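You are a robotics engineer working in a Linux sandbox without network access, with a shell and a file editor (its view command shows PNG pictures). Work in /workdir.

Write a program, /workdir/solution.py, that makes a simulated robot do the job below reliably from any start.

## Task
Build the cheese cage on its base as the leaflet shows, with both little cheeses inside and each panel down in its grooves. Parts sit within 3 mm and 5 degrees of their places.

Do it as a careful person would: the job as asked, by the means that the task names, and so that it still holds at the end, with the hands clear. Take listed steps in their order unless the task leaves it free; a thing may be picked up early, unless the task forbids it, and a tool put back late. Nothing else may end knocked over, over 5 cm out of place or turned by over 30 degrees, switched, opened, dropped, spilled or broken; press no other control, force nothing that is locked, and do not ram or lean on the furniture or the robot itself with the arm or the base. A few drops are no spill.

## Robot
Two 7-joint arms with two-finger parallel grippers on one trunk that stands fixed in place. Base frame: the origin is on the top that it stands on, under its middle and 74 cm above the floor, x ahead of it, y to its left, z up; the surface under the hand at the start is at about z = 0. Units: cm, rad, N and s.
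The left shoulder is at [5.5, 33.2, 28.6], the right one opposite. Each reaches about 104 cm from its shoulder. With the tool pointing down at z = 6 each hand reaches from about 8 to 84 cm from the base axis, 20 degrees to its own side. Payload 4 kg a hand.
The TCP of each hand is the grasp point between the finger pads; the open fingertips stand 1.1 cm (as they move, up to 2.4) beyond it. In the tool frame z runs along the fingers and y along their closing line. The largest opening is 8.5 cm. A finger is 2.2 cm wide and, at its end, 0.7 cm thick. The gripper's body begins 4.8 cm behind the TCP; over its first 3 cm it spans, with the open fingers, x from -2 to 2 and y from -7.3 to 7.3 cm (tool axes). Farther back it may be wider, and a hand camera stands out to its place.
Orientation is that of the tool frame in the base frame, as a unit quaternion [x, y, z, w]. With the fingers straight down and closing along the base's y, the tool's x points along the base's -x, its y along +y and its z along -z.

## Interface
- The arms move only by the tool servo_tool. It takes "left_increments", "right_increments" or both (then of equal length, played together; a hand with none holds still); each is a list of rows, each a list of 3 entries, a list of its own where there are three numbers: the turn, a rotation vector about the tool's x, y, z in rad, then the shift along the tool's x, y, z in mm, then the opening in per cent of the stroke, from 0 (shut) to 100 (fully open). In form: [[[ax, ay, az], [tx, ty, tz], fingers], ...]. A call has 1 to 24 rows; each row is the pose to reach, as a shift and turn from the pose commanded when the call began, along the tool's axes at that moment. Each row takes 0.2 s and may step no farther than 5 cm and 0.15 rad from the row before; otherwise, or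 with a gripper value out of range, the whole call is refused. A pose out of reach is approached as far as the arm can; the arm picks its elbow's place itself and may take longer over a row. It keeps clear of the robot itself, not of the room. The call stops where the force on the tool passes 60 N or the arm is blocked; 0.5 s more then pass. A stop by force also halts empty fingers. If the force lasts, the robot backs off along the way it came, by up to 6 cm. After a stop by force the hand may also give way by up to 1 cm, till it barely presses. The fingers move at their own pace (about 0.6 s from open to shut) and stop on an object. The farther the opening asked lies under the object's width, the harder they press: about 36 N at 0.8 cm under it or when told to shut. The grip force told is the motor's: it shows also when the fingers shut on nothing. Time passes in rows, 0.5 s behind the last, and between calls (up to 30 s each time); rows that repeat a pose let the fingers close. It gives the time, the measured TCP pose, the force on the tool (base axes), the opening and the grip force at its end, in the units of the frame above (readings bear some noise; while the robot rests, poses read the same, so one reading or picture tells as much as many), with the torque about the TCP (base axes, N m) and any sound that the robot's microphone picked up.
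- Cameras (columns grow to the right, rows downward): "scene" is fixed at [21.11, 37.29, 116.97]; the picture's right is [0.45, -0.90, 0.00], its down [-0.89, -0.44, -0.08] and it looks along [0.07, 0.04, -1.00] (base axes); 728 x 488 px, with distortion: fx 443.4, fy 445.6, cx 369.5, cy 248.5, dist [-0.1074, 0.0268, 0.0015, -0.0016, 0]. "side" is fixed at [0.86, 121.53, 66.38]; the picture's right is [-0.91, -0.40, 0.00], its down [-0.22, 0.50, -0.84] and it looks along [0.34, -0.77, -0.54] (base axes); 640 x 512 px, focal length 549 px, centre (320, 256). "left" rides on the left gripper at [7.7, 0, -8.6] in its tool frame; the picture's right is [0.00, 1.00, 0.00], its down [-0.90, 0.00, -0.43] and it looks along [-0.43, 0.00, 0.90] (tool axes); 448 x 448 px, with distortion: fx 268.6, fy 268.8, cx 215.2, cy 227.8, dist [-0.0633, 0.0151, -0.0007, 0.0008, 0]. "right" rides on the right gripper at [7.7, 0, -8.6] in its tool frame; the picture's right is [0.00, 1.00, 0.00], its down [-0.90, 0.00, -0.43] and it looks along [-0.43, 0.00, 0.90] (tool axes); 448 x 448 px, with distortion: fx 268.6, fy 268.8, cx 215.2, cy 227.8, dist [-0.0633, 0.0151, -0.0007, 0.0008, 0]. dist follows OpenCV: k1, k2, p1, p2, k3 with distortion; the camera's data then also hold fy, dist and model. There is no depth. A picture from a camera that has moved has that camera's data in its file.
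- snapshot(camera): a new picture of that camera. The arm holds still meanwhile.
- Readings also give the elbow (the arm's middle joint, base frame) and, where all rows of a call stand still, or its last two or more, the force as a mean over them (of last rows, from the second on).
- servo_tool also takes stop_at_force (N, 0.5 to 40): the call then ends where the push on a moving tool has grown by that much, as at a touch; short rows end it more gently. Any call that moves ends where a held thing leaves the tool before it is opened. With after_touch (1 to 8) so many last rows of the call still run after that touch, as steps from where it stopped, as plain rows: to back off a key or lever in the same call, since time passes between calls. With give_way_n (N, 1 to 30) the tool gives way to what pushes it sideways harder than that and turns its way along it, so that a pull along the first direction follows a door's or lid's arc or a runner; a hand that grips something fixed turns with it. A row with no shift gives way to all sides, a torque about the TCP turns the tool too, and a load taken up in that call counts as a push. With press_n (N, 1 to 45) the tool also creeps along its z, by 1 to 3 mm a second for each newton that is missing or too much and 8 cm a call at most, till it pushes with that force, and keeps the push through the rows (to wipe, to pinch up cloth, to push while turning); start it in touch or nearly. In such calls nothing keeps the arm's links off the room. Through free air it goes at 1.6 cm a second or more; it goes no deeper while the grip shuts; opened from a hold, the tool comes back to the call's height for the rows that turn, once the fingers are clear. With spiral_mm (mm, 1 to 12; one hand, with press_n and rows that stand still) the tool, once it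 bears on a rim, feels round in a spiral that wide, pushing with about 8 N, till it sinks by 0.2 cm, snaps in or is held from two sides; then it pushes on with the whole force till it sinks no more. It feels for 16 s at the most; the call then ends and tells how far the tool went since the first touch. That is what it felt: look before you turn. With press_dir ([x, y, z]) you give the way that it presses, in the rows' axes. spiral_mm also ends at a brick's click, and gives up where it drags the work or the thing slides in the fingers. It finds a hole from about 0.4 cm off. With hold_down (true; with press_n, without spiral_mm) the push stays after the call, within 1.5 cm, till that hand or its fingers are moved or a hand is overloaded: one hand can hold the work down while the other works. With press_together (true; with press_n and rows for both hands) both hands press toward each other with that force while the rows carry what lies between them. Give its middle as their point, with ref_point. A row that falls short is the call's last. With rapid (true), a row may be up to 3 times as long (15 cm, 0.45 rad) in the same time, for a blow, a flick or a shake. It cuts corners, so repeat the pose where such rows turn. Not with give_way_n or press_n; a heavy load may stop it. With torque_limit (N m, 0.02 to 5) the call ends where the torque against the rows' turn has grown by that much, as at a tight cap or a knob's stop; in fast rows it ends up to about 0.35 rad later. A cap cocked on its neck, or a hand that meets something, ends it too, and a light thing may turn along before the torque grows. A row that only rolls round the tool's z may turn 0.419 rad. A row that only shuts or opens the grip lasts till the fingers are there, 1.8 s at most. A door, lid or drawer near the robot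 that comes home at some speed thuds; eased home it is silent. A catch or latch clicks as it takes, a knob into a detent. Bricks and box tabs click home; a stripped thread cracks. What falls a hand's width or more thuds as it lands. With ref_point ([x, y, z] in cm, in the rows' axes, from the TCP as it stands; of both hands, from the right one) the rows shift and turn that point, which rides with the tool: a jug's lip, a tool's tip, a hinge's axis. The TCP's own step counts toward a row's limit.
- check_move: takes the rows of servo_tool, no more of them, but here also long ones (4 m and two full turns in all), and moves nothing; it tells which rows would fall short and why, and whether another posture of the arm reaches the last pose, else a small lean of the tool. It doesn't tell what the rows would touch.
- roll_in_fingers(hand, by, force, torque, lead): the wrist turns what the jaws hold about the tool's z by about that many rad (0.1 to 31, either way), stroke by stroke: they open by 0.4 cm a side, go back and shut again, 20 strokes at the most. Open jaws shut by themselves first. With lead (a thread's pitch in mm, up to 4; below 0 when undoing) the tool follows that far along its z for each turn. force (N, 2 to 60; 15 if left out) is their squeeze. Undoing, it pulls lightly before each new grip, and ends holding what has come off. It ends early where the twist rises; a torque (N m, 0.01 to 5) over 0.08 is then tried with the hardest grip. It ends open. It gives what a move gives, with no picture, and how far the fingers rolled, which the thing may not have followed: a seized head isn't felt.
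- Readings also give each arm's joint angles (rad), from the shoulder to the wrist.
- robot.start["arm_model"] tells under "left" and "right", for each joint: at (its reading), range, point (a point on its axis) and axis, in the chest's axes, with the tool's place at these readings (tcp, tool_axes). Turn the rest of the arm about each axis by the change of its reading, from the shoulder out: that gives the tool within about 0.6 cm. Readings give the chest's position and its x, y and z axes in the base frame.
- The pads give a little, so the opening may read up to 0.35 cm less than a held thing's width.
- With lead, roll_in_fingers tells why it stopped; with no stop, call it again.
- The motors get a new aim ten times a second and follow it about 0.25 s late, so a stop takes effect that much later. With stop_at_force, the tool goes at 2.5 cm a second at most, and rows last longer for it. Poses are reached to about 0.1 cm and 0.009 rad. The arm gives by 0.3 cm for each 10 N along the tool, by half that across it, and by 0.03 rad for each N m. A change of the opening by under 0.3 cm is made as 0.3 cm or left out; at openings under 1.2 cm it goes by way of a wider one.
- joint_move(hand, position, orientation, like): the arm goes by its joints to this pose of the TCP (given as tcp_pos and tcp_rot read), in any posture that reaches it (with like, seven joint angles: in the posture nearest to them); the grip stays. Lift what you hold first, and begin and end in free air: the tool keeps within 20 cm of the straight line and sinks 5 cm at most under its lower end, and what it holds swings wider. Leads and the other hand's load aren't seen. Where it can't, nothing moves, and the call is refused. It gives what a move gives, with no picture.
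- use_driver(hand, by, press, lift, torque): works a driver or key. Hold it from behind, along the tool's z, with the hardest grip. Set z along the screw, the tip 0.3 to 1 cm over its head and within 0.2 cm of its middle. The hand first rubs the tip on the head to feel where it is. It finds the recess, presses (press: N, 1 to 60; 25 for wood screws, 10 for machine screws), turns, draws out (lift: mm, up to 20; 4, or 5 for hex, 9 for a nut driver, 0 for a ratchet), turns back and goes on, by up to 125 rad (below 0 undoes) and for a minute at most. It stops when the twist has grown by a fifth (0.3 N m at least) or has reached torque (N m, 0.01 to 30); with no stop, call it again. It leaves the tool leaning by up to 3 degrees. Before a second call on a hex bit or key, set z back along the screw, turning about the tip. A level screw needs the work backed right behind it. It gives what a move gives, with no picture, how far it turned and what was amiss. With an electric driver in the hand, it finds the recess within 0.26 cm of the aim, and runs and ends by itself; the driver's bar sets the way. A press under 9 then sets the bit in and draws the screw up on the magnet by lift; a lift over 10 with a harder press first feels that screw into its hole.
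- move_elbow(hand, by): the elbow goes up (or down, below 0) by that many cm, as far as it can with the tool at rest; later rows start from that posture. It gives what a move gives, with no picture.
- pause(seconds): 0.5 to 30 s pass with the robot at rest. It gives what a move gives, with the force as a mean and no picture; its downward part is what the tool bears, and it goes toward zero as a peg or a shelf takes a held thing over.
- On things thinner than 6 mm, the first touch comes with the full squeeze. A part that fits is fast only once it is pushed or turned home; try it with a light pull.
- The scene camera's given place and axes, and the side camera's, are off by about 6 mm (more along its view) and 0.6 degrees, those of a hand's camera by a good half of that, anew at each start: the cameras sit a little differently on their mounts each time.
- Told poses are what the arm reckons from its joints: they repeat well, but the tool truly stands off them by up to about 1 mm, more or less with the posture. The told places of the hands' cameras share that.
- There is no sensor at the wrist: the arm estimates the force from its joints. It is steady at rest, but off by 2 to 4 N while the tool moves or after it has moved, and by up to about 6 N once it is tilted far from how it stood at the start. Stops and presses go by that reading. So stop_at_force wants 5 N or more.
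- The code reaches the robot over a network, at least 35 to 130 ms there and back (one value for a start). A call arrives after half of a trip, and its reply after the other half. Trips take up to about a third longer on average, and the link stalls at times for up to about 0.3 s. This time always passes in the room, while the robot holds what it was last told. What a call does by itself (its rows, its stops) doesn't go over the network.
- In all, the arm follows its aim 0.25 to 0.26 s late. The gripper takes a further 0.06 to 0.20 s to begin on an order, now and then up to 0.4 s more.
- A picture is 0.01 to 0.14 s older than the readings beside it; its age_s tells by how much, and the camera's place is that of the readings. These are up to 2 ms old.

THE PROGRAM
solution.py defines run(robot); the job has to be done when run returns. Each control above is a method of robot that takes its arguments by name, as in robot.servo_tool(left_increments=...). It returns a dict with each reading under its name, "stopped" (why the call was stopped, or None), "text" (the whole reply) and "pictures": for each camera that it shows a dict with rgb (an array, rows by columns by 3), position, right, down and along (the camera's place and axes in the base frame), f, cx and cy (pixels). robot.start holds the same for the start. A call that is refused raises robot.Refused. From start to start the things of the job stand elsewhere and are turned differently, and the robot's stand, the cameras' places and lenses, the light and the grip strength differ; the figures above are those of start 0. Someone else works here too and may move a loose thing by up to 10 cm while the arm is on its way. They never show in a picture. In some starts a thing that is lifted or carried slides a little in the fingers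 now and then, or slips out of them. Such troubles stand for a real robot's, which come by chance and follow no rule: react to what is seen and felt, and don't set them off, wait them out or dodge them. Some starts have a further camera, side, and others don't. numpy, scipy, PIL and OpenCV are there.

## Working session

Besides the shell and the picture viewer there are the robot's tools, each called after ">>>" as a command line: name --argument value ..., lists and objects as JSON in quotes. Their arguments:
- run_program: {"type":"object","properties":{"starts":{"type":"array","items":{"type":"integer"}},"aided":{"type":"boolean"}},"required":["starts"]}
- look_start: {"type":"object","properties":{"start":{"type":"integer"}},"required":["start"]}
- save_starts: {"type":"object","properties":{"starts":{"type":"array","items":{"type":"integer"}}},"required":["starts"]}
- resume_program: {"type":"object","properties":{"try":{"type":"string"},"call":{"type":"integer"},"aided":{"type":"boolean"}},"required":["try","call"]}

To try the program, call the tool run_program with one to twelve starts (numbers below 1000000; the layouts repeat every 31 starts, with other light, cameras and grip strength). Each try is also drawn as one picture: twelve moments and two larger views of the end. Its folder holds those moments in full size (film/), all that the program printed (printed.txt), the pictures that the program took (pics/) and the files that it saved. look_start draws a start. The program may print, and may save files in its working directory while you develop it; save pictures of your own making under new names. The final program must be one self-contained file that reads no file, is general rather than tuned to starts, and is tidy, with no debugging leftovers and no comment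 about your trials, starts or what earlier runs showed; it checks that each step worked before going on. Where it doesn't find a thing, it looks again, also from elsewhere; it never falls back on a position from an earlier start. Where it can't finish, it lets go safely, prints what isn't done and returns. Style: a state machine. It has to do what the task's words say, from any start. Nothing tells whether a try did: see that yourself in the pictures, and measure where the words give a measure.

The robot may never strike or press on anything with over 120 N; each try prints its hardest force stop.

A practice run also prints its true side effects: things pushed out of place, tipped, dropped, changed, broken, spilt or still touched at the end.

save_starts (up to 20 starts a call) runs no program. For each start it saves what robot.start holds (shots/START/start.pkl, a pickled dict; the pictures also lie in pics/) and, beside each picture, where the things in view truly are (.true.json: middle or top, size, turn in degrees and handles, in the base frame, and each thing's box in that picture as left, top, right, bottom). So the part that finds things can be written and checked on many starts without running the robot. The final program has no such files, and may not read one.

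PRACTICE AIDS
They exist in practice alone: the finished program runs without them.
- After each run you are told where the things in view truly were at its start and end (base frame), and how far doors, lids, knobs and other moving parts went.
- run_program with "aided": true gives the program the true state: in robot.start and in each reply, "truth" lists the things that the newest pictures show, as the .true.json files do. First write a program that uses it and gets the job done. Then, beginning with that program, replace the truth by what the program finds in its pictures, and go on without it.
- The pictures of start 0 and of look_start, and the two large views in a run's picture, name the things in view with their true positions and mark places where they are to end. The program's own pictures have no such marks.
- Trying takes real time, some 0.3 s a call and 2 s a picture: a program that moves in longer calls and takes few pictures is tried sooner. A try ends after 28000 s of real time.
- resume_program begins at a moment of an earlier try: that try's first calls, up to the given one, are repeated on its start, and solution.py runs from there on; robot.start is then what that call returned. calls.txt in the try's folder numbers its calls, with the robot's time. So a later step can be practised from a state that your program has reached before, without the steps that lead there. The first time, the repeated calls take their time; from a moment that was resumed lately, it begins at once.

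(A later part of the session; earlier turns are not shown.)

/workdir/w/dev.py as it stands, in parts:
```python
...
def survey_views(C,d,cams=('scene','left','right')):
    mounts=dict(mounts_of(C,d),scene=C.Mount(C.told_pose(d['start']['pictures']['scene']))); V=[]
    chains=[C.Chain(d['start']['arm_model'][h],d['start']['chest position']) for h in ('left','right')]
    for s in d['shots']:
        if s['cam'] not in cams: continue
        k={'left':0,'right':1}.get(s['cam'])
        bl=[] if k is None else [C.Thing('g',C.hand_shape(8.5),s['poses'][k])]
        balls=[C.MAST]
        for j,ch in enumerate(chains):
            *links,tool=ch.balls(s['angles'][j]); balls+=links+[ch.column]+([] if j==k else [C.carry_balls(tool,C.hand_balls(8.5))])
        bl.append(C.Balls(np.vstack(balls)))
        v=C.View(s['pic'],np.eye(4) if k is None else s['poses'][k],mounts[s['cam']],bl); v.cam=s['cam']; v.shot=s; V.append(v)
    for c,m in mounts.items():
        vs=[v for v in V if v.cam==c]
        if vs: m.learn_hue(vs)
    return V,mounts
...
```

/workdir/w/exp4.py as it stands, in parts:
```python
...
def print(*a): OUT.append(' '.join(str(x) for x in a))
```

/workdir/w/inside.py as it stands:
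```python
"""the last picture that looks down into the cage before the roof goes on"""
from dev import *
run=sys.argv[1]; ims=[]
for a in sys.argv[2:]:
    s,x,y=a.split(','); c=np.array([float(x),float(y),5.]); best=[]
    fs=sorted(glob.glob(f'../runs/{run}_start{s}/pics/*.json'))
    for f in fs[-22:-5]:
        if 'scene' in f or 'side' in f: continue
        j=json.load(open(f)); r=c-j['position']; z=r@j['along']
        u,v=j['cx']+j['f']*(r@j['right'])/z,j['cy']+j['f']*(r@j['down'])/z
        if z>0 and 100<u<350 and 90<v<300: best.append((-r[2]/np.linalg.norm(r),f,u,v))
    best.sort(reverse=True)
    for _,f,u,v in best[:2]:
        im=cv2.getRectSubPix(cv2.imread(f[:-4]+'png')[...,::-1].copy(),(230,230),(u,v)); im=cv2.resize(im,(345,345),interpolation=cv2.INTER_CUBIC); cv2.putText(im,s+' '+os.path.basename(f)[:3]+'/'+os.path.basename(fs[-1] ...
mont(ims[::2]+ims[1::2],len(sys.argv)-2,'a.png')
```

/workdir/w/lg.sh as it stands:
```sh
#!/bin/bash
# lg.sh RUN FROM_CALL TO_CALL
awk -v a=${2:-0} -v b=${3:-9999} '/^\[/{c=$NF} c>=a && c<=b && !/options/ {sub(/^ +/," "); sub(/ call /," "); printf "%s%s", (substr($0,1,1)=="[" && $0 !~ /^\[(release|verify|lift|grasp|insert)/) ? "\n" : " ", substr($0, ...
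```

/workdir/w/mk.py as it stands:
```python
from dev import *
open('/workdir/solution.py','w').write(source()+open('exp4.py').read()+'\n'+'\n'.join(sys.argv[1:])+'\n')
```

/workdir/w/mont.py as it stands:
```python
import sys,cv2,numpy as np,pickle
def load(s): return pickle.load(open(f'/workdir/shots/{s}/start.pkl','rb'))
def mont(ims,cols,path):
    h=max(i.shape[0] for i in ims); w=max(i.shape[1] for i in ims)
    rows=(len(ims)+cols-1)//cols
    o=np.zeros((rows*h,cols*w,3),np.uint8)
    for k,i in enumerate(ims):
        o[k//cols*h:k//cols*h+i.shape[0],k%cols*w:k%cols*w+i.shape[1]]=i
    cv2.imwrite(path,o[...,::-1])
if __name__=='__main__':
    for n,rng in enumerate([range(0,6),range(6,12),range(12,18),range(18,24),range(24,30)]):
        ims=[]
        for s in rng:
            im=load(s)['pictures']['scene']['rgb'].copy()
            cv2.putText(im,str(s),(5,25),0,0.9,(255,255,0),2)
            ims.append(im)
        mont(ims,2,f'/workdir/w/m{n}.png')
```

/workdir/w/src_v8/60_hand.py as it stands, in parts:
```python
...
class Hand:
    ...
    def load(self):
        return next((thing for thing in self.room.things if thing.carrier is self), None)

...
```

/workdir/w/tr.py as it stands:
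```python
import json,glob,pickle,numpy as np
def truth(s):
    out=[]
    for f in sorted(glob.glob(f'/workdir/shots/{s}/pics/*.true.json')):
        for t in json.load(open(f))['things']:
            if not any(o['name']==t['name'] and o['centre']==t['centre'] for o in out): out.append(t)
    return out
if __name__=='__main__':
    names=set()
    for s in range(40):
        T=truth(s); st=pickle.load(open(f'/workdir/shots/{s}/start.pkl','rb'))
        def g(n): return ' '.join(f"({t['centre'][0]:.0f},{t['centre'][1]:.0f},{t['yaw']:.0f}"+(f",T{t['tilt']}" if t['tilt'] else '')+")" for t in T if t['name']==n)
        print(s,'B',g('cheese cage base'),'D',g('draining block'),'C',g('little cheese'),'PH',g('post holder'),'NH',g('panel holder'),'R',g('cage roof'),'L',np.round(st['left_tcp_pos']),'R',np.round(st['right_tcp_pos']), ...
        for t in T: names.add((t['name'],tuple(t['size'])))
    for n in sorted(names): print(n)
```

>>> run_program --starts '[337,341,342,343,344,345,346,347,348,349,350,351]' --aided false

```text
start 337: the program ran to its end; ended at 833 s after 431 calls; force stops 0; side effects: none; picture: runs/055_start337/film.png
truly, at the start (base frame, cm): cheese cage base middle [25.7, 30.6, 1.6], turned -19.0 degrees; grooved post middle [15.1, 64.2, 6.6], turned -67.0 degrees; grooved post middle [17.5, 58.7, 6.6], turned -67.0 degrees; grooved post middle [19.8, 53.2, 6.6], turned -67.0 degrees; grooved post middle [22.1, 47.6, 6.6], turned -67.0 degrees; draining block middle [38.2, 54.0, 0.9], turned -76.0 degrees; little cheese middle [11.9, -9.0, 1.1], turned 113.0 degrees; little cheese middle [33.2, -16.7, 1.9], turned 0.0 degrees; long gauze panel middle [24.4, 2.0, 5.6], turned -4.0 degrees; long gauze panel middle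 [24.7, 6.4, 5.6], turned -4.0 degrees; short gauze panel middle [25.0, 10.8, 5.6], turned -4.0 degrees; short gauze panel middle [25.3, 15.2, 5.6], turned -4.0 degrees; cage roof middle [61.9, 57.9, 2.7], turned -14.0 degrees; panel holder middle [24.8, 8.6, 1.1], turned -4.0 degrees; leaflet middle [59.6, 16.0, 13.3], turned -76.0 degrees; small beech board middle [32.1, -12.9, 0.4], turned -100.0 degrees
truly, at the end (base frame, cm): cheese cage base middle [25.7, 30.6, 1.6], turned -19.0 degrees; grooved post middle [34.5, 33.4, 6.8], turned 161.0 degrees; grooved post middle [31.0, 23.0, 6.8], turned 71.0 degrees; grooved post middle [20.4, 38.2, 6.8], turned -109.0 degrees; grooved post middle [16.9, 27.9, 6.8], turned -19.0 degrees; draining block middle [25.8, 30.6, 3.5], turned 161.0 degrees; little cheese middle [28.4, 29.7, 4.9], turned 170.0 degrees; little cheese middle [23.0, 31.7, 4.9], turned 11.0 degrees; long gauze panel middle [24.0, 25.5, 7.6], turned -19.0 degrees; long gauze panel middle [27.4, 35.8, 7.6], turned -19.0 degrees; short gauze panel middle [18.7, 33.1, 7.6], turned 71.0 degrees; short gauze panel middle [32.8, 28.2, 7.6], turned 71.0 degrees; cage roof middle [25.7, 30.6, 14.2], turned -19.0 degrees
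The cheese cage is built.

start 341: the program ran to its end; ended at 869 s after 497 calls; force stops 0; side effects: none; picture: runs/055_start341/film.png
truly, at the start (base frame, cm): cheese cage base middle [27.1, 42.6, 1.6], turned -176.0 degrees; grooved post middle [18.4, 73.5, 6.6], turned -84.0 degrees; grooved post middle [19.1, 67.6, 6.6], turned -84.0 degrees; grooved post middle [19.7, 61.6, 6.6], turned -84.0 degrees; grooved post middle [20.3, 55.6, 6.6], turned -84.0 degrees; draining block middle [33.0, 74.7, 0.9], turned 108.0 degrees; little cheese middle [44.1, 19.7, 1.1], turned 76.0 degrees; little cheese middle [16.6, 2.1, 1.5], turned -36.0 degrees; long gauze panel middle [25.1, 13.0, 5.6], turned -15.0 degrees; long gauze panel middle [26.3, 17.3, 5.6], turned -15.0 degrees; short gauze panel middle [27.4, 21.5, 5.6], turned -15.0 degrees; short gauze panel middle [28.6, 25.7, 5.6], turned -15.0 degrees; cage roof middle [53.9, 68.3, 2.7], turned -104.0 degrees; post holder middle [19.4, 64.6, 1.2], turned -84.0 degrees; oak stave middle [31.3, -19.3, 5.2], turned -90.0 degrees; oak stave middle [26.5, -19.3, 5.2], turned -90.0 degrees
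truly, at the end (base frame, cm): cheese cage base middle [27.1, 42.6, 1.6], turned -176.0 degrees; grooved post middle [20.0, 36.6, 6.8], turned 4.0 degrees; grooved post middle [34.1, 48.5, 6.8], turned -176.0 degrees; grooved post middle [34.9, 37.6, 6.8], turned 94.0 degrees; grooved post middle [19.2, 47.5, 6.8], turned -86.0 degrees; draining block middle [27.1, 42.6, 3.5], turned 4.0 degrees; little cheese middle [29.9, 42.7, 4.9], turned 155.0 degrees; little cheese middle [24.3, 42.4, 4.9], turned -17.0 degrees; long gauze panel middle [26.7, 48.0, 7.6], turned 4.0 degrees; long gauze panel middle [27.4, 37.2, 7.6], turned 4.0 degrees; short gauze panel middle [19.7, 42.0, 7.6], turned 94.0 degrees; short gauze panel middle [34.5, 43.1, 7.6], turned 94.0 degrees; cage roof middle [27.1, 42.6, 14.2], turned -176.0 degrees
grasp: the roof is not where it was
The cheese cage is built.

start 342: the program ran to its end; ended at 743 s after 433 calls; force stops 0; side effects: none; picture: runs/055_start342/film.png
truly, at the start (base frame, cm): cheese cage base middle [43.7, -20.8, 1.6], turned 105.0 degrees; grooved post middle [7.6, -19.4, 6.6], turned 19.0 degrees; grooved post middle [13.2, -17.4, 6.6], turned 19.0 degrees; grooved post middle [18.9, -15.5, 6.6], turned 19.0 degrees; grooved post middle [24.6, -13.5, 6.6], turned 19.0 degrees; draining block middle [26.1, -3.3, 0.9], turned -171.0 degrees; little cheese middle [58.6, 2.3, 1.1], turned -99.0 degrees; little cheese middle [77.1, -31.2, 1.1], turned 145.0 degrees; long gauze panel middle [72.2, -12.7, 5.6], turned 88.0 degrees; long gauze panel middle [67.8, -12.5, 5.6], turned 88.0 degrees; short gauze panel middle [63.4, -12.4, 5.6], turned 88.0 degrees; short gauze panel middle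 [59.0, -12.2, 5.6], turned 88.0 degrees; cage roof middle [24.3, 18.0, 2.7], turned -6.0 degrees; leaflet middle [59.6, 22.5, 13.3], turned -5.0 degrees; post holder middle [16.1, -16.5, 1.2], turned 19.0 degrees; panel holder middle [65.6, -12.5, 1.1], turned 88.0 degrees
truly, at the end (base frame, cm): cheese cage base middle [43.7, -20.8, 1.6], turned 105.0 degrees; grooved post middle [47.0, -12.2, 6.8], turned -165.0 degrees; grooved post middle [50.9, -26.7, 6.8], turned 105.0 degrees; grooved post middle [36.4, -15.1, 6.8], turned -75.0 degrees; grooved post middle [40.3, -29.5, 6.8], turned 15.0 degrees; draining block middle [43.7, -20.7, 3.5], turned 105.0 degrees; little cheese middle [44.4, -23.5, 4.9], turned -100.0 degrees; little cheese middle [42.9, -18.1, 4.9], turned -156.0 degrees; long gauze panel middle [38.4, -22.3, 7.6], turned 105.0 degrees; long gauze panel middle [48.9, -19.4, 7.6], turned 105.0 degrees; short gauze panel middle [41.7, -13.6, 7.6], turned 15.0 degrees; short gauze panel middle [45.6, -28.1, 7.6], turned 15.0 degrees; cage roof middle [43.6, -20.8, 14.2], turned -75.0 degrees; leaflet middle [15.0, 58.1, 13.3], turned 180.0 degrees
The cheese cage is built.

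start 343: the program ran to its end; ended at 871 s after 483 calls; force stops 0; side effects: none; picture: runs/055_start343/film.png
truly, at the start (base frame, cm): cheese cage base middle [44.3, -5.0, 1.6], turned -102.0 degrees; grooved post middle [11.2, -12.4, 6.6], turned -19.0 degrees; grooved post middle [16.9, -14.3, 6.6], turned -19.0 degrees; grooved post middle [22.6, -16.2, 6.6], turned -19.0 degrees; grooved post middle [28.3, -18.1, 6.6], turned -19.0 degrees; draining block middle [17.7, -1.7, 0.9], turned 14.0 degrees; little cheese middle [61.5, 8.1, 1.1], turned -14.0 degrees; little cheese middle [76.5, -20.2, 1.1], turned -14.0 degrees; long gauze panel middle [72.9, -5.7, 5.6], turned 95.0 degrees; long gauze panel middle [68.5, -6.1, 5.6], turned 95.0 degrees; short gauze panel middle [64.2, -6.5, 5.6], turned 95.0 degrees; short gauze panel middle [59.8, -6.9, 5.6], turned 95.0 degrees; cage roof middle [15.8, 13.2, 2.7], turned 1.0 degrees; leaflet middle [54.6, 25.6, 13.3], turned -9.0 degrees; panel holder middle [66.3, -6.3, 1.1], turned 95.0 degrees; post holder middle [19.7, -15.2, 1.2], turned -19.0 degrees
truly, at the end (base frame, cm): cheese cage base middle [44.3, -5.0, 1.6], turned -102.0 degrees; grooved post middle [48.1, -13.5, 6.8], turned 78.0 degrees; grooved post middle [51.2, 1.2, 6.8], turned 168.0 degrees; grooved post middle [40.4, 3.4, 6.8], turned -101.0 degrees; grooved post middle [37.4, -11.2, 6.8], turned -12.0 degrees; draining block middle [44.3, -5.0, 3.5], turned 78.0 degrees; little cheese middle [44.9, -2.2, 4.9], turned -11.0 degrees; little cheese middle [43.6, -7.8, 4.9], turned 35.0 degrees; long gauze panel middle [38.9, -3.9, 7.6], turned 78.0 degrees; long gauze panel middle [49.6, -6.2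, 7.6], turned 78.0 degrees; short gauze panel middle [42.7, -12.4, 7.6], turned 168.0 degrees; short gauze panel middle [45.9, 2.2, 7.6], turned 168.0 degrees; cage roof middle [44.4, -4.9, 14.2], turned 78.0 degrees; leaflet middle [15.0, 58.1, 13.3], turned 180.0 degrees
grasp: the cheese is not where it was
The cheese cage is built.

start 344: the program ran to its end; ended at 748 s after 417 calls; force stops 0; side effects: none; picture: runs/055_start344/film.png
truly, at the start (base frame, cm): cheese cage base middle [29.4, 40.3, 1.6], turned -97.0 degrees; grooved post middle [9.5, 65.4, 6.6], turned -86.0 degrees; grooved post middle [10.0, 59.4, 6.6], turned -86.0 degrees; grooved post middle [10.4, 53.4, 6.6], turned -86.0 degrees; grooved post middle [10.9, 47.5, 6.6], turned -86.0 degrees; draining block middle [32.0, 73.9, 0.9], turned -93.0 degrees; little cheese middle [41.1, 19.7, 1.1], turned -111.0 degrees; little cheese middle [10.4, 19.3, 1.1], turned 102.0 degrees; long gauze panel middle [27.5, 12.4, 5.6], turned 0.0 degrees; long gauze panel middle [27.5, 16.8, 5.6], turned 0.0 degrees; short gauze panel middle [27.5, 21.2, 5.6], turned 0.0 degrees; short gauze panel middle [27.5, 25.6, 5.6], turned 0.0 degrees; cage roof middle [50.9, 67.8, 2.7], turned -98.0 degrees; small beech board middle [24.0, 1.0, 0.4], turned -90.0 degrees; oak stave middle [31.3, -19.3, 5.2], turned -90.0 degrees; oak stave middle [26.5, -19.3, 5.2], turned -90.0 degrees
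truly, at the end (base frame, cm): cheese cage base middle [29.4, 40.3, 1.6], turned -96.0 degrees; grooved post middle [35.7, 47.1, 6.8], turned 173.0 degrees; grooved post middle [33.9, 32.3, 6.8], turned 83.0 degrees; grooved post middle [24.8, 48.4, 6.8], turned -96.0 degrees; grooved post middle [23.1, 33.5, 6.8], turned -7.0 degrees; draining block middle [29.3, 40.4, 3.5], turned -96.0 degrees; little cheese middle [29.7, 43.1, 4.9], turned -117.0 degrees; little cheese middle [29.0, 37.5, 4.9], turned -133.0 degrees; long gauze panel middle [23.9, 40.9, 7.6], turned 83.0 degrees; long gauze panel middle [34.8, 39.7, 7.6], turned 84.0 degrees; short gauze panel middle [30.3, 47.7, 7.6], turned -7.0 degrees; short gauze panel middle [28.5, 32.9, 7.6], turned -7.0 degrees; cage roof middle [29.4, 40.3, 14.2], turned -96.0 degrees; post holder middle [10.2, 56.4, 1.2], turned -86.0 degrees
The cheese cage is built.

start 345: the program ran to its end; ended at 965 s after 552 calls; force stops 0; side effects: none; picture: runs/055_start345/film.png
truly, at the start (base frame, cm): cheese cage base middle [43.4, -2.9, 1.6], turned 109.0 degrees; grooved post middle [11.2, -14.1, 6.6], turned -27.0 degrees; grooved post middle [16.5, -16.8, 6.6], turned -27.0 degrees; grooved post middle [21.9, -19.6, 6.6], turned -27.0 degrees; grooved post middle [27.2, -22.4, 6.6], turned -27.0 degrees; draining block middle [16.3, -4.9, 0.9], turned -4.0 degrees; little cheese middle [83.0, -14.1, 1.5], turned -171.0 degrees; little cheese middle [83.3, 4.7, 1.1], turned 0.0 degrees; long gauze panel middle [72.6, -5.2, 5.6], turned 91.0 degrees; long gauze panel middle [68.2, -5.3, 5.6], turned 91.0 degrees; short gauze panel middle [63.8, -5.4, 5.6], turned 91.0 degrees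; short gauze panel middle [59.4, -5.5, 5.6], turned 91.0 degrees; cage roof middle [15.1, 14.8, 2.7], turned 9.0 degrees; leaflet middle [58.4, 24.1, 13.3], turned 8.0 degrees; panel holder middle [66.0, -5.4, 1.1], turned 91.0 degrees; post holder middle [19.2, -18.2, 1.2], turned -27.0 degrees
truly, at the end (base frame, cm): cheese cage base middle [43.4, -2.9, 1.6], turned 109.0 degrees; grooved post middle [46.3, 5.9, 6.8], turned -161.0 degrees; grooved post middle [51.1, -8.3, 6.8], turned 108.0 degrees; grooved post middle [40.7, -11.8, 6.8], turned 19.0 degrees; grooved post middle [35.9, 2.4, 6.8], turned -71.0 degrees; draining block middle [43.5, -3.0, 3.5], turned -71.0 degrees; little cheese middle [42.6, -0.3, 4.9], turned -91.0 degrees; little cheese middle [44.4, -5.6, 4.9], turned 4.0 degrees; long gauze panel middle [48.7, -1.2, 7.6], turned 108.0 degrees; long gauze panel middle [38.3, -4.7, 7.6], turned 109.0 degrees; short gauze panel middle [41.2, 4.1, 7.6], turned -161.0 degrees; short gauze panel middle [45.9, -10.0, 7.6], turned 19.0 degrees; cage roof middle [43.5, -2.9, 14.2], turned -71.0 degrees; leaflet middle [15.0, 58.1, 13.3], turned 180.0 degrees
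grasp: the draining block is not where it was
The cheese cage is built.

start 346: the program ran to its end; ended at 849 s after 475 calls; force stops 0; side effects: none; picture: runs/055_start346/film.png
truly, at the start (base frame, cm): cheese cage base middle [34.9, 1.2, 1.6], turned -180.0 degrees; grooved post middle [16.2, -13.6, 6.6], turned -30.0 degrees; grooved post middle [21.4, -16.6, 6.6], turned -30.0 degrees; grooved post middle [26.6, -19.6, 6.6], turned -30.0 degrees; grooved post middle [31.8, -22.6, 6.6], turned -30.0 degrees; draining block middle [44.0, -19.0, 0.9], turned -177.0 degrees; little cheese middle [70.2, -0.4, 1.1], turned 92.0 degrees; little cheese middle [93.2, 0.0, 1.5], turned -60.0 degrees; long gauze panel middle [69.2, -23.5, 5.6], turned 60.0 degrees; long gauze panel middle [65.4, -21.3, 5.6], turned 60.0 degrees; short gauze panel middle [61.5, -19.1, 5.6], turned 60.0 degrees; short gauze panel middle [57.7, -16.9, 5.6], turned 60.0 degrees; cage roof middle [11.2, 17.6, 2.7], turned -4.0 degrees; leaflet middle [54.7, 22.9, 13.3], turned -2.0 degrees; panel holder middle [63.4, -20.2, 1.1], turned 60.0 degrees; post holder middle [24.0, -18.1, 1.2], turned -30.0 degrees
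truly, at the end (base frame, cm): cheese cage base middle [34.9, 1.2, 1.6], turned -179.0 degrees; grooved post middle [42.3, 6.7, 6.8], turned -179.0 degrees; grooved post middle [27.4, 6.6, 6.8], turned -89.0 degrees; grooved post middle [42.4, -4.2, 6.8], turned 91.0 degrees; grooved post middle [27.5, -4.3, 6.8], turned 0.0 degrees; draining block middle [35.0, 1.2, 3.5], turned -179.0 degrees; little cheese middle [37.8, 1.2, 4.9], turned 138.0 degrees; little cheese middle [32.2, 1.1, 4.9], turned -118.0 degrees; long gauze panel middle [34.9, 6.6, 7.6], turned -179.0 degrees; long gauze panel middle [35.0, -4.3, 7.6], turned -180.0 degrees; short gauze panel middle [27.6, 1.2, 7.6], turned 91.0 degrees; short gauze panel middle [42.4, 1.2, 7.6], turned 91.0 degrees; cage roof middle [34.8, 1.2, 14.2], turned 1.0 degrees; leaflet middle [15.0, 58.1, 13.3], turned 180.0 degrees
carry: the right arm stopped (right hand): the held thing left the tool; the commanded pose is now the measured one
The cheese cage is built.

start 347: the program ran to its end; ended at 839 s after 509 calls; force stops 0; side effects: none; picture: runs/055_start347/film.png
truly, at the start (base frame, cm): cheese cage base middle [29.6, 30.1, 1.6], turned -171.0 degrees; grooved post middle [24.4, 61.7, 6.6], turned -90.0 degrees; grooved post middle [24.4, 55.7, 6.6], turned -90.0 degrees; grooved post middle [24.4, 49.7, 6.6], turned -90.0 degrees; grooved post middle [24.3, 43.7, 6.6], turned -90.0 degrees; draining block middle [34.1, 59.7, 0.9], turned -86.0 degrees; little cheese middle [13.4, 9.2, 1.1], turned -44.0 degrees; little cheese middle [26.5, -17.5, 1.5], turned 24.0 degrees; long gauze panel middle [28.4, 2.4, 5.6], turned 0.0 degrees; long gauze panel middle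 [28.4, 6.8, 5.6], turned 0.0 degrees; short gauze panel middle [28.5, 11.2, 5.6], turned 0.0 degrees; short gauze panel middle [28.5, 15.6, 5.6], turned 0.0 degrees; cage roof middle [55.9, 56.6, 2.7], turned -77.0 degrees; panel holder middle [28.5, 9.0, 1.1], turned 0.0 degrees; small beech board middle [29.0, -8.4, 0.4], turned -75.0 degrees; post holder middle [24.4, 52.7, 1.2], turned -90.0 degrees
truly, at the end (base frame, cm): cheese cage base middle [29.6, 30.1, 1.6], turned -171.0 degrees; grooved post middle [23.1, 23.5, 6.8], turned 9.0 degrees; grooved post middle [36.1, 36.7, 6.8], turned -171.0 degrees; grooved post middle [37.8, 25.9, 6.8], turned 99.0 degrees; grooved post middle [21.4, 34.4, 6.8], turned -81.0 degrees; draining block middle [29.7, 30.1, 3.5], turned 9.0 degrees; little cheese middle [32.4, 30.5, 4.9], turned 40.0 degrees; little cheese middle [26.9, 29.8, 4.9], turned -11.0 degrees; long gauze panel middle [28.8, 35.5, 7.6], turned 9.0 degrees; long gauze panel middle [30.5, 24.7, 7.6], turned 10.0 degrees; short gauze panel middle [37.0, 31.3, 7.6], turned 99.0 degrees; short gauze panel middle [22.2, 28.9, 7.6], turned 99.0 degrees; cage roof middle [29.6, 30.1, 14.2], turned -171.0 degrees
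approach: the left hand can't reach there
The cheese cage is built.

start 348: the program ran to its end; ended at 827 s after 475 calls; force stops 0; side effects: none; picture: runs/055_start348/film.png
truly, at the start (base frame, cm): cheese cage base middle [41.5, 4.0, 1.6], turned -23.0 degrees; grooved post middle [16.0, -13.6, 6.6], turned 3.0 degrees; grooved post middle [22.0, -13.3, 6.6], turned 3.0 degrees; grooved post middle [28.0, -13.0, 6.6], turned 3.0 degrees; grooved post middle [34.0, -12.7, 6.6], turned 3.0 degrees; draining block middle [14.6, -2.0, 0.9], turned -161.0 degrees; little cheese middle [70.4, -25.7, 1.1], turned 69.0 degrees; little cheese middle [92.4, -0.3, 1.6], turned 52.0 degrees; long gauze panel middle [73.6, -4.1, 5.6], turned 88.0 degrees; long gauze panel middle [69.2, -4.0, 5.6], turned 88.0 degrees; short gauze panel middle [64.8, -3.8, 5.6], turned 88.0 degrees; short gauze panel middle [60.4, -3.6, 5.6], turned 88.0 degrees; cage roof middle [15.6, 15.9, 2.7], turned 24.0 degrees; leaflet middle [58.0, 27.3, 13.3], turned 1.0 degrees; panel holder middle [67.0, -3.9, 1.1], turned 88.0 degrees; post holder middle [25.0, -13.1, 1.2], turned 3.0 degrees
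truly, at the end (base frame, cm): cheese cage base middle [41.5, 4.0, 1.6], turned -23.0 degrees; grooved post middle [50.5, 6.1, 6.8], turned 157.0 degrees; grooved post middle [46.2, -4.0, 6.8], turned 67.0 degrees; grooved post middle [36.7, 12.0, 6.8], turned -113.0 degrees; grooved post middle [32.4, 1.9, 6.8], turned -23.0 degrees; draining block middle [41.5, 4.0, 3.5], turned 157.0 degrees; little cheese middle [44.1, 2.9, 4.9], turned 129.0 degrees; little cheese middle [38.7, 5.1, 4.9], turned 90.0 degrees; long gauze panel middle [39.3, -1.0, 7.6], turned 157.0 degrees; long gauze panel middle [43.5, 9.0, 7.6], turned 157.0 degrees; short gauze panel middle [34.6, 7.0, 7.6], turned 67.0 degrees; short gauze panel middle [48.3, 1.1, 7.6], turned 67.0 degrees; cage roof middle [41.4, 4.1, 14.2], turned -23.0 degrees; leaflet middle [15.0, 58.1, 13.3], turned 180.0 degrees
The cheese cage is built.

start 349: the program ran to its end; ended at 1117 s after 547 calls; force stops 0; side effects: none; picture: runs/055_start349/film.png
truly, at the start (base frame, cm): cheese cage base middle [30.3, 45.1, 1.6], turned -85.0 degrees; grooved post middle [3.8, 76.3, 6.6], turned -69.0 degrees; grooved post middle [6.0, 70.7, 6.6], turned -69.0 degrees; grooved post middle [8.2, 65.1, 6.6], turned -69.0 degrees; grooved post middle [10.4, 59.5, 6.6], turned -69.0 degrees; draining block middle [29.2, 73.9, 0.9], turned -85.0 degrees; little cheese middle [38.1, 28.5, 1.1], turned 16.0 degrees; little cheese middle [24.6, -4.6, 1.1], turned 137.0 degrees; long gauze panel middle [24.0, 16.8, 5.6], turned -3.0 degrees; long gauze panel middle [24.2, 21.2, 5.6], turned -3.0 degrees; short gauze panel middle [24.5, 25.6, 5.6], turned -3.0 degrees; short gauze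 panel middle [24.7, 29.9, 5.6], turned -3.0 degrees; cage roof middle [53.7, 71.2, 2.7], turned -156.0 degrees; leaflet middle [54.7, 31.2, 13.3], turned -89.0 degrees; oak stave middle [26.3, -14.3, 5.2], turned -90.0 degrees; small beech board middle [19.0, 6.0, 0.4], turned -90.0 degrees
truly, at the end (base frame, cm): cheese cage base middle [30.3, 45.1, 1.6], turned -85.0 degrees; grooved post middle [35.1, 53.1, 6.8], turned -174.0 degrees; grooved post middle [25.6, 37.1, 6.8], turned 5.0 degrees; grooved post middle [36.4, 38.1, 6.8], turned 95.0 degrees; grooved post middle [24.2, 52.0, 6.8], turned -84.0 degrees; draining block middle [30.3, 45.0, 3.5], turned -85.0 degrees; little cheese middle [30.1, 48.0, 4.9], turned -39.0 degrees; long gauze panel middle [24.9, 44.6, 7.6], turned 95.0 degrees; long gauze panel middle [35.8, 45.6, 7.6], turned 95.0 degrees; short gauze panel middle [31.0, 37.6, 7.6], turned 5.0 degrees; short gauze panel middle [29.7, 52.5, 7.6], turned 5.0 degrees; cage roof middle [30.4, 45.1, 14.2], turned -85.0 degrees; post holder middle [7.1, 67.9, 1.2], turned -68.0 degrees
lift: the roof has left the fingers
The cheese cage is built.

start 350: the program ran to its end; ended at 717 s after 408 calls; force stops 0; side effects: none; picture: runs/055_start350/film.png
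truly, at the start (base frame, cm): cheese cage base middle [27.2, 46.3, 1.6], turned -87.0 degrees; grooved post middle [12.0, 72.2, 6.6], turned -93.0 degrees; grooved post middle [11.7, 66.2, 6.6], turned -93.0 degrees; grooved post middle [11.4, 60.2, 6.6], turned -93.0 degrees; grooved post middle [11.1, 54.2, 6.6], turned -93.0 degrees; draining block middle [26.8, 68.4, 0.9], turned 71.0 degrees; little cheese middle [39.2, 13.1, 1.1], turned -169.0 degrees; little cheese middle [29.1, 5.5, 1.1], turned 129.0 degrees; long gauze panel middle [21.8, 17.3, 5.6], turned -1.0 degrees; long gauze panel middle [21.8, 21.7, 5.6], turned -1.0 degrees; short gauze panel middle [21.9, 26.1, 5.6], turned -1.0 degrees; short gauze panel middle [21.9, 30.5, 5.6], turned -1.0 degrees; cage roof middle [55.0, 77.1, 2.7], turned -79.0 degrees; leaflet middle [52.1, 42.2, 13.3], turned -92.0 degrees; oak stave middle [26.3, -14.3, 5.2], turned -90.0 degrees; small beech board middle [19.0, 6.0, 0.4], turned -90.0 degrees
truly, at the end (base frame, cm): cheese cage base middle [27.2, 46.2, 1.6], turned -87.0 degrees; grooved post middle [22.2, 38.5, 6.8], turned 3.0 degrees; grooved post middle [32.3, 54.0, 6.8], turned -177.0 degrees; grooved post middle [33.1, 39.1, 6.8], turned 92.0 degrees; grooved post middle [21.4, 53.4, 6.8], turned -87.0 degrees; draining block middle [27.3, 46.3, 3.5], turned 93.0 degrees; little cheese middle [27.1, 49.1, 4.9], turned -1.0 degrees; little cheese middle [27.5, 43.4, 4.9], turned 159.0 degrees; long gauze panel middle [32.8, 46.5, 7.6], turned 93.0 degrees; long gauze panel middle [21.9, 45.9, 7.6], turned 93.0 degrees; short gauze panel middle [26.8, 53.7, 7.6], turned 3.0 degrees; short gauze panel middle [27.6, 38.8, 7.6], turned 3.0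 degrees; cage roof middle [27.3, 46.2, 14.2], turned -87.0 degrees; post holder middle [11.6, 63.2, 1.2], turned -93.0 degrees
The cheese cage is built.

start 351: the program ran to its end; ended at 1679 s after 747 calls; force stops 0; side effects: none; picture: runs/055_start351/film.png
truly, at the start (base frame, cm): cheese cage base middle [44.0, -5.1, 1.6], turned -5.0 degrees; grooved post middle [11.1, -16.9, 6.6], turned -1.0 degrees; grooved post middle [17.1, -17.0, 6.6], turned -1.0 degrees; grooved post middle [23.1, -17.1, 6.6], turned -1.0 degrees; grooved post middle [29.1, -17.1, 6.6], turned -1.0 degrees; draining block middle [17.0, -5.0, 0.9], turned 10.0 degrees; little cheese middle [91.4, -18.9, 1.6], turned -8.0 degrees; little cheese middle [61.8, -29.9, 1.1], turned 16.0 degrees; long gauze panel middle [72.6, 2.1, 5.6], turned 97.0 degrees; long gauze panel middle [68.2, 1.6, 5.6], turned 97.0 degrees; short gauze panel middle [63.8, 1.1, 5.6], turned 97.0 degrees; short gauze panel middle [59.4, 0.5, 5.6], turned 97.0 degrees; cage roof middle [17.2, 14.3, 2.7], turned 7.0 degrees; leaflet middle [58.3, 28.8, 13.3], turned 11.0 degrees; post holder middle [20.1, -17.0, 1.2], turned -1.0 degrees; panel holder middle [66.0, 1.3, 1.1], turned 97.0 degrees
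truly, at the end (base frame, cm): cheese cage base middle [44.0, -5.1, 1.6], turned -5.0 degrees; grooved post middle [52.0, -0.4, 6.8], turned 175.0 degrees; grooved post middle [50.9, -11.3, 6.8], turned 85.0 degrees; grooved post middle [37.0, 1.0, 6.8], turned -95.0 degrees; grooved post middle [36.0, -9.9, 6.8], turned -5.0 degrees; draining block middle [44.1, -5.1, 3.5], turned -5.0 degrees; little cheese middle [41.1, -4.8, 4.9], turned -106.0 degrees; little cheese middle [47.0, -5.4, 4.9], turned -19.0 degrees; long gauze panel middle [43.4, -10.6, 7.6], turned 174.0 degrees; long gauze panel middle [44.4, 0.3, 7.6], turned -5.0 degrees; short gauze panel middle [51.4, -5.8, 7.6], turned 85.0 degrees; short gauze panel middle [51.2, 9.8, 0.3], turned -134.0 degrees; cage roof middle [17.2, 14.3, 2.7], turned 7.0 degrees; leaflet middle [15.0, 58.1, 13.3], turned 180.0 degrees
lift: the short panel has left the fingers
choose: there is no way to put a short panel in place
choose: there is no way to put a short panel in place
choose: there is no way to put a short panel in place
choose: there is no way to put a short panel in place
choose: there is no way to put a short panel in place
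choose: there is no way to put a short panel in place
choose: there is no way to put a short panel in place
Not in place: short panel, roof.
```

```bash
cd /workdir/w; python3 inside.py 052 338,20,61.3; cp a.png b.png; python3 inside.py 055 349,30.3,45.1; python3 - <<'E'
import cv2,numpy as np,glob
a,b=cv2.imread('a.png'),cv2.imread('b.png')
f=sorted(glob.glob('../runs/055_start351/pics/*scene.png'))
s=cv2.imread(f[-1]); s=cv2.resize(s[60:420,160:620],None,fx=690/360,fy=690/360)
cv2.imwrite('a.png',np.hstack([b,a,s[:690]]))
E
cat src/20_shapes.py | grep -n -i -A7 'def panel\|_PANEL =\|HOLDER =\|^BASE'; grep -n . ../runs/055_start351/calls.txt | sed -n '345,375p' | cut -c1-100 | paste - - -
```

```text
5:BASE_TOP = 2.6
6-SOCKET = (7.43, 5.43)
7-DISH_X, DISH_FLOOR = 2.85, 1.25
8-POST_TOP, TENON = 10.0, 1.7
9-PANEL_TOP = 9.9
10-ROOF_RIM, KNOB_TOP = 1.0, 5.3
11-
12-
--
53:def panel_shape(half):
54-    """The panel is a little thinner and shorter towards its top and bottom."""
55-    body, ends = box(half, 0.3, 0.8, PANEL_TOP - 0.8), box(half - 0.15, 0.19, 0, PANEL_TOP)
56-    edges = outline(ends[0]) + outline(ends[1]) + outline(body[0])[1::2] + outline(body[1])[1::2]
57-    for lower, upper in ((ends[0], body[0]), body, (body[1], ends[1])):
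58-        edges += zip(lower, upper)
59-    return Shape("green", [Solid(*body, *ends)], edges)
60-
--
73:BASE, BLOCK, CHEESE, POST, ROOF = base_shape(), block_shape(), cheese_shape(), post_shape(), roof_shape()
74:LONG_PANEL, SHORT_PANEL = panel_shape(6.7), panel_shape(4.7)
75:POST_HOLDER, PANEL_HOLDER = holder_shape(11.5, 3.5, 2.38), holder_shape(7.99, 8.49, 2.18)
76-
345:345 613.5 s snapshot	346:346 616.4 s joint_move	347:347 616.5 s snapshot
348:348 619.0 s joint_move	349:349 619.0 s snapshot	350:350 623.1 s joint_move
351:351 623.2 s snapshot	352:352 625.8 s joint_move	353:353 625.9 s snapshot
354:354 626.0 s snapshot	355:355 629.3 s joint_move	356:356 633.5 s joint_move
357:357 636.2 s joint_move	358:358 636.3 s snapshot	359:359 638.7 s joint_move
360:360 638.7 s snapshot	361:361 641.6 s joint_move	362:362 641.6 s snapshot
363:363 644.2 s joint_move	364:364 644.2 s snapshot	365:365 648.3 s joint_move
366:366 648.4 s snapshot	367:367 651.0 s joint_move	368:368 651.1 s snapshot
369:369 651.2 s snapshot	370:370 654.6 s joint_move	371:371 658.9 s joint_move
372:372 679.7 s joint_move	373:373 682.8 s joint_move	374:374 684.4 s joint_move
375:375 684.5 s snapshot		
```

View /workdir/w/a.png

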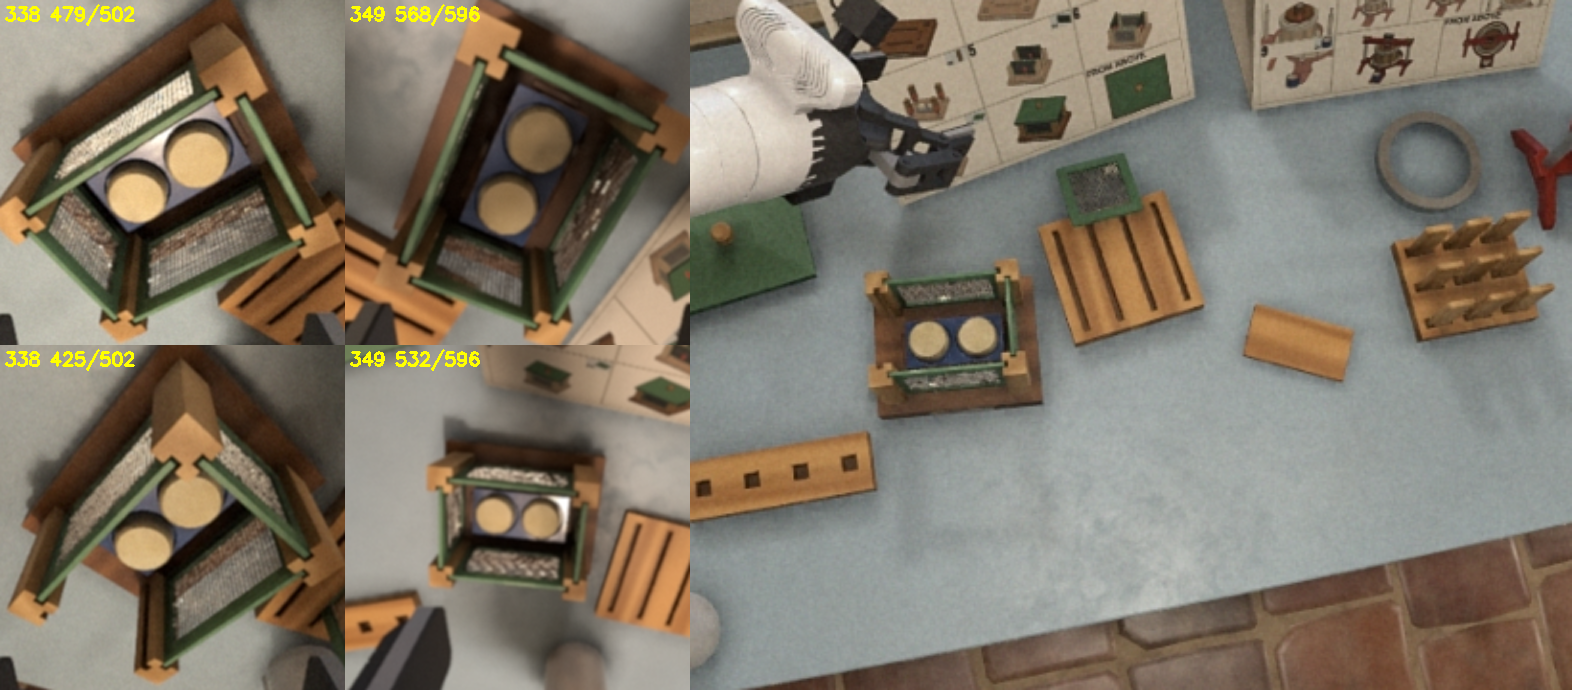

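```bash
cd /workdir/w; ls ../runs/055_start351/pics/*.png | wc -l; ls ../runs/055_start351/pics/*scene.png | xargs -n1 basename | tr '\n' ' '; ls ../runs/055_start351/pics/*.png | tail -3; awk '{print $1, $4}' ../runs/055_start351/calls.txt | sed -n '318,747p' | awk '$2=="servo_tool"{printf "%s ", $1}'; ls ../runs/055_start351/film; python3 mk.py 'PATIENCE=3'
```

```text
222
000_scene.png 009_scene.png 025_scene.png 044_scene.png 383_scene.png 396_scene.png 411_scene.png 474_scene.png 487_scene.png 502_scene.png 522_scene.png 535_scene.png 550_scene.png 568_scene.png 581_scene.png 596_scene.png 618_scene.png 631_scene.png 646_scene.png 664_scene.png 677_scene.png 692_scene.png 716_scene.png 729_scene.png 744_scene.png ../runs/055_start351/pics/787_left.png
../runs/055_start351/pics/790_left.png
../runs/055_start351/pics/792_left.png
318 319 320 321 322 326 328 329 330 332 333 334 336 337 338 385 387 388 389 390 391 392 393 395 396 397 400 401 407 408 409 411 416 417 418 419 420 423 424 425 469 470 471 515 516 517 563 564 565 609 610 611 658 659 660 661 708 709 710 711 712 713 714 727 728 729 730 731 732 733 741 742 743 00_0s.png
01_68s.png
02_141s.png
03_285s.png
04_557s.png
05_728s.png
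06_933s.png
07_1054s.png
08_1222s.png
09_1436s.png
10_1481s.png
11_1679s.png
```

>>> run_program --starts '[351]' --aided true

```text
start 351: the program ran to its end; ended at 780 s after 427 calls; force stops 0; side effects: none; picture: runs/056_start351/film.png
truly, at the start (base frame, cm): cheese cage base middle [44.0, -5.1, 1.6], turned -5.0 degrees; grooved post middle [11.1, -16.9, 6.6], turned -1.0 degrees; grooved post middle [17.1, -17.0, 6.6], turned -1.0 degrees; grooved post middle [23.1, -17.1, 6.6], turned -1.0 degrees; grooved post middle [29.1, -17.1, 6.6], turned -1.0 degrees; draining block middle [17.0, -5.0, 0.9], turned 10.0 degrees; little cheese middle [91.4, -18.9, 1.6], turned -8.0 degrees; little cheese middle [61.8, -29.9, 1.1], turned 16.0 degrees; long gauze panel middle [72.6, 2.1, 5.6], turned 97.0 degrees; long gauze panel middle [68.2, 1.6, 5.6], turned 97.0 degrees; short gauze panel middle [63.8, 1.1, 5.6], turned 97.0 degrees; short gauze panel middle [59.4, 0.5, 5.6], turned 97.0 degrees; cage roof middle [17.2, 14.3, 2.7], turned 7.0 degrees; leaflet middle [58.3, 28.8, 13.3], turned 11.0 degrees; post holder middle [20.1, -17.0, 1.2], turned -1.0 degrees; panel holder middle [66.0, 1.3, 1.1], turned 97.0 degrees
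truly, at the end (base frame, cm): cheese cage base middle [44.0, -5.1, 1.6], turned -5.0 degrees; grooved post middle [52.0, -0.4, 6.8], turned 174.0 degrees; grooved post middle [51.0, -11.3, 6.8], turned 85.0 degrees; grooved post middle [37.1, 1.1, 6.8], turned -96.0 degrees; grooved post middle [36.1, -9.9, 6.8], turned -6.0 degrees; draining block middle [44.0, -5.1, 3.5], turned -5.0 degrees; little cheese middle [41.1, -4.8, 4.9], turned -89.0 degrees; little cheese middle [46.9, -5.4, 4.9], turned -19.0 degrees; long gauze panel middle [43.5, -10.6, 7.6], turned 174.0 degrees; long gauze panel middle [44.5, 0.4, 7.6], turned -6.0 degrees; short gauze panel middle [36.6, -4.4, 7.6], turned 85.0 degrees; short gauze panel middle [51.5, -5.8, 7.6], turned 85.0 degrees; cage roof middle [44.0, -5.2, 14.2], turned -6.0 degrees; leaflet middle [15.0, 58.1, 13.3], turned 180.0 degrees
placed 12 misses 1 cpu 87 | The cheese cage is built.
```

```bash
cd /workdir/w; cp final_v8.py ../solution.py; ./lg.sh 056_start351 310 700 | cut -c1-420 | head -40
```

```text
[witness] long panel 312  viewpoint 2.94
[engage] long panel 315  watch (0.97 130) [-0.1  -0.    0.06  0.14] 1.48  watch (0.97 130) [ 0.01 -0.    0.    0.  ] 0.03  watch (0.99 120) [-0.01 -0.   -0.03  0.  ] 0.04 [insert] long panel 327  down [ 0.01 -0.05 -0.02] [-0.6  0.6  0.3] True 0.60 [release] long panel 329
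[gauge] long panel 332  viewpoint 3.46  gauged (0.91 869)  best (0.93 86)  seated panel (0.93 86) 0.02
[choose] long panel 334  plan left short panel [59.47  0.48  5.6 ] 97 t0 cost 0.18 lean 0.00  
[approach] short panel 334  sight (0.94 376)  best (0.74 79) (0.58 86) (0.48 86)  part (0.74 79)  at [59.41  0.58  5.6 ] 97 t0 off 0.13 [grasp] short panel 337  sight (0.89 439)  best (0.72 125) (0.43 142) (0.41 143)  part (0.72 125)  at [59.45  0.5   5.6 ] 97 t0 off 0.09  shut 0.60 [-1.1 -0.6  0.5] None [lift] short panel 342  lifted 0.60 [ 0.1 -1.3  0.3] None  held 0.60 [-0.06  0.11  0.02 -0.  ] slid 0.26
[carry] short panel 345
[align] short panel 347  held 0.60 [-0.06  0.1   0.02 -0.  ] slid 0.00  base (0.91 904) [ 0.09 -0.03 -0.  ]
[witness] short panel 349  viewpoint 2.78
[engage] short panel 352  watch (0.98 126) [ 0.16  0.02 -0.02 -0.02] 0.22  watch (0.97 123) [ 0.    0.   -0.05 -0.  ] 0.05  watch (0.99 115) [-0.01  0.01  0.13  0.  ] 0.14 [insert] short panel 360  down [ 0.05 -0.01 -0.08] [-0.4  0.2  1.6] True 0.60 [release] short panel 362
[gauge] short panel 365  viewpoint 4.58  gauged (0.90 904)  best (1.00 47)  seated panel (1.00 47) 0.03
[choose] short panel 367  plan left short panel [63.78  1.11  5.6 ] 97 t0 cost 0.16 lean 0.15  
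[approach] short panel 368  sight (0.92 300)  best (0.78 83) (0.56 91) (0.45 91)  part (0.78 83)  at [63.8   1.15  5.6 ] 97 t0 off 0.04 [grasp] short panel 371  sight (0.89 424)  best (0.62 128) (0.44 148) (0.35 147)  part (0.62 128)  at [63.79  1.05  5.6 ] 97 t0 off 0.10  shut 0.60 [-2.   0.3  0.5] None [lift] short panel 376  lifted 0.60 [ 0.9 -0.4 -1.7] None  held 0.60 [-0.1   0.09  0.01 -0.  ] slid 0.20
[carry] short panel 379
[align] short panel 381  held 0.60 [-0.1   0.09  0.01 -0.  ] slid 0.01  base (0.92 1010) [0.1  0.01 0.  ]
[witness] short panel 383  viewpoint 3.68
[engage] short panel 385  watch (0.92 124) [ 0.11 -0.   -0.04 -0.02] 0.17  watch (0.90 119) [-0.01 -0.    0.    0.01] 0.04  watch (0.86 106) [ 0.03 -0.    0.02 -0.  ] 0.04 [insert] short panel 392  down [ 0.02  0.02 -0.02] [-0.4 -1.2  1.6] True 0.60 [release] short panel 394
[gauge] short panel 397  viewpoint 4.55  gauged (0.91 921)  best (0.93 55)  seated panel (0.93 55) 0.04
[choose] short panel 399  plan left roof [17.43 14.11  2.65] 7 t0 cost 0.45 lean 0.30  
[approach] roof 400  sight (0.81 267)  at [17.24 14.25  2.65] 7 t0 off 0.28 [grasp] roof 403  far (0.76 294) (0.73 298)  sight (0.76 294)  at [17.2  14.28  2.65] 7 t0 off 0.05  shut 2.55 [-0.7  1.   1.7] None [lift] roof 410  lifted 2.55 [ 0.9 -0.7 -2.9] None  held 2.55 [ 0.06  0.35 -0.06 -0.  ] slid 1.03
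[carry] roof 413
[align] roof 415  held 2.55 [ 0.15  0.45 -0.08 -0.01] slid 0.33  base (0.80 123) [0.02 0.1  0.01]
[engage] roof 417 [insert] roof 418  down [ 0.04 -0.02 -0.47] [ 0.1 -0.3  2.3] False 2.55 [release] roof 419
[gauge] roof 422  viewpoint 0.07  gauged (0.96 241)  best (0.94 195)  seated roof (0.94 195) 0.12
[choose] roof 424
[finish] roof 424
[report] roof 427 The cheese cage is built.
```

```bash
cd /workdir/w; cat > u4.py <<'E'
from dev import *
c=np.array([63.,10.,1.5]); ims=[]
for f in sorted(glob.glob('../runs/055_start351/pics/*.json')):
    n=int(os.path.basename(f)[:3])
    if n<372 or 'side' in f or 'scene' in f: continue
    j=json.load(open(f)); r=c-j['position']; z=r@j['along']
    u,v=j['cx']+j['f']*(r@j['right'])/z,j['cy']+j['f']*(r@j['down'])/z
    if 0<z<42 and 40<u<410 and 40<v<380:
        im=cv2.getRectSubPix(cv2.imread(f[:-4]+'png')[...,::-1].copy(),(240,240),(u,v)); cv2.putText(im,os.path.basename(f)[:5],(4,18),0,.6,(255,255,0),2); ims.append(im)
print(len(ims)); ims=ims[:7]+ims[-8:]; mont(ims,5,'a.png')
E
python3 u4.py
```

```text
35
```

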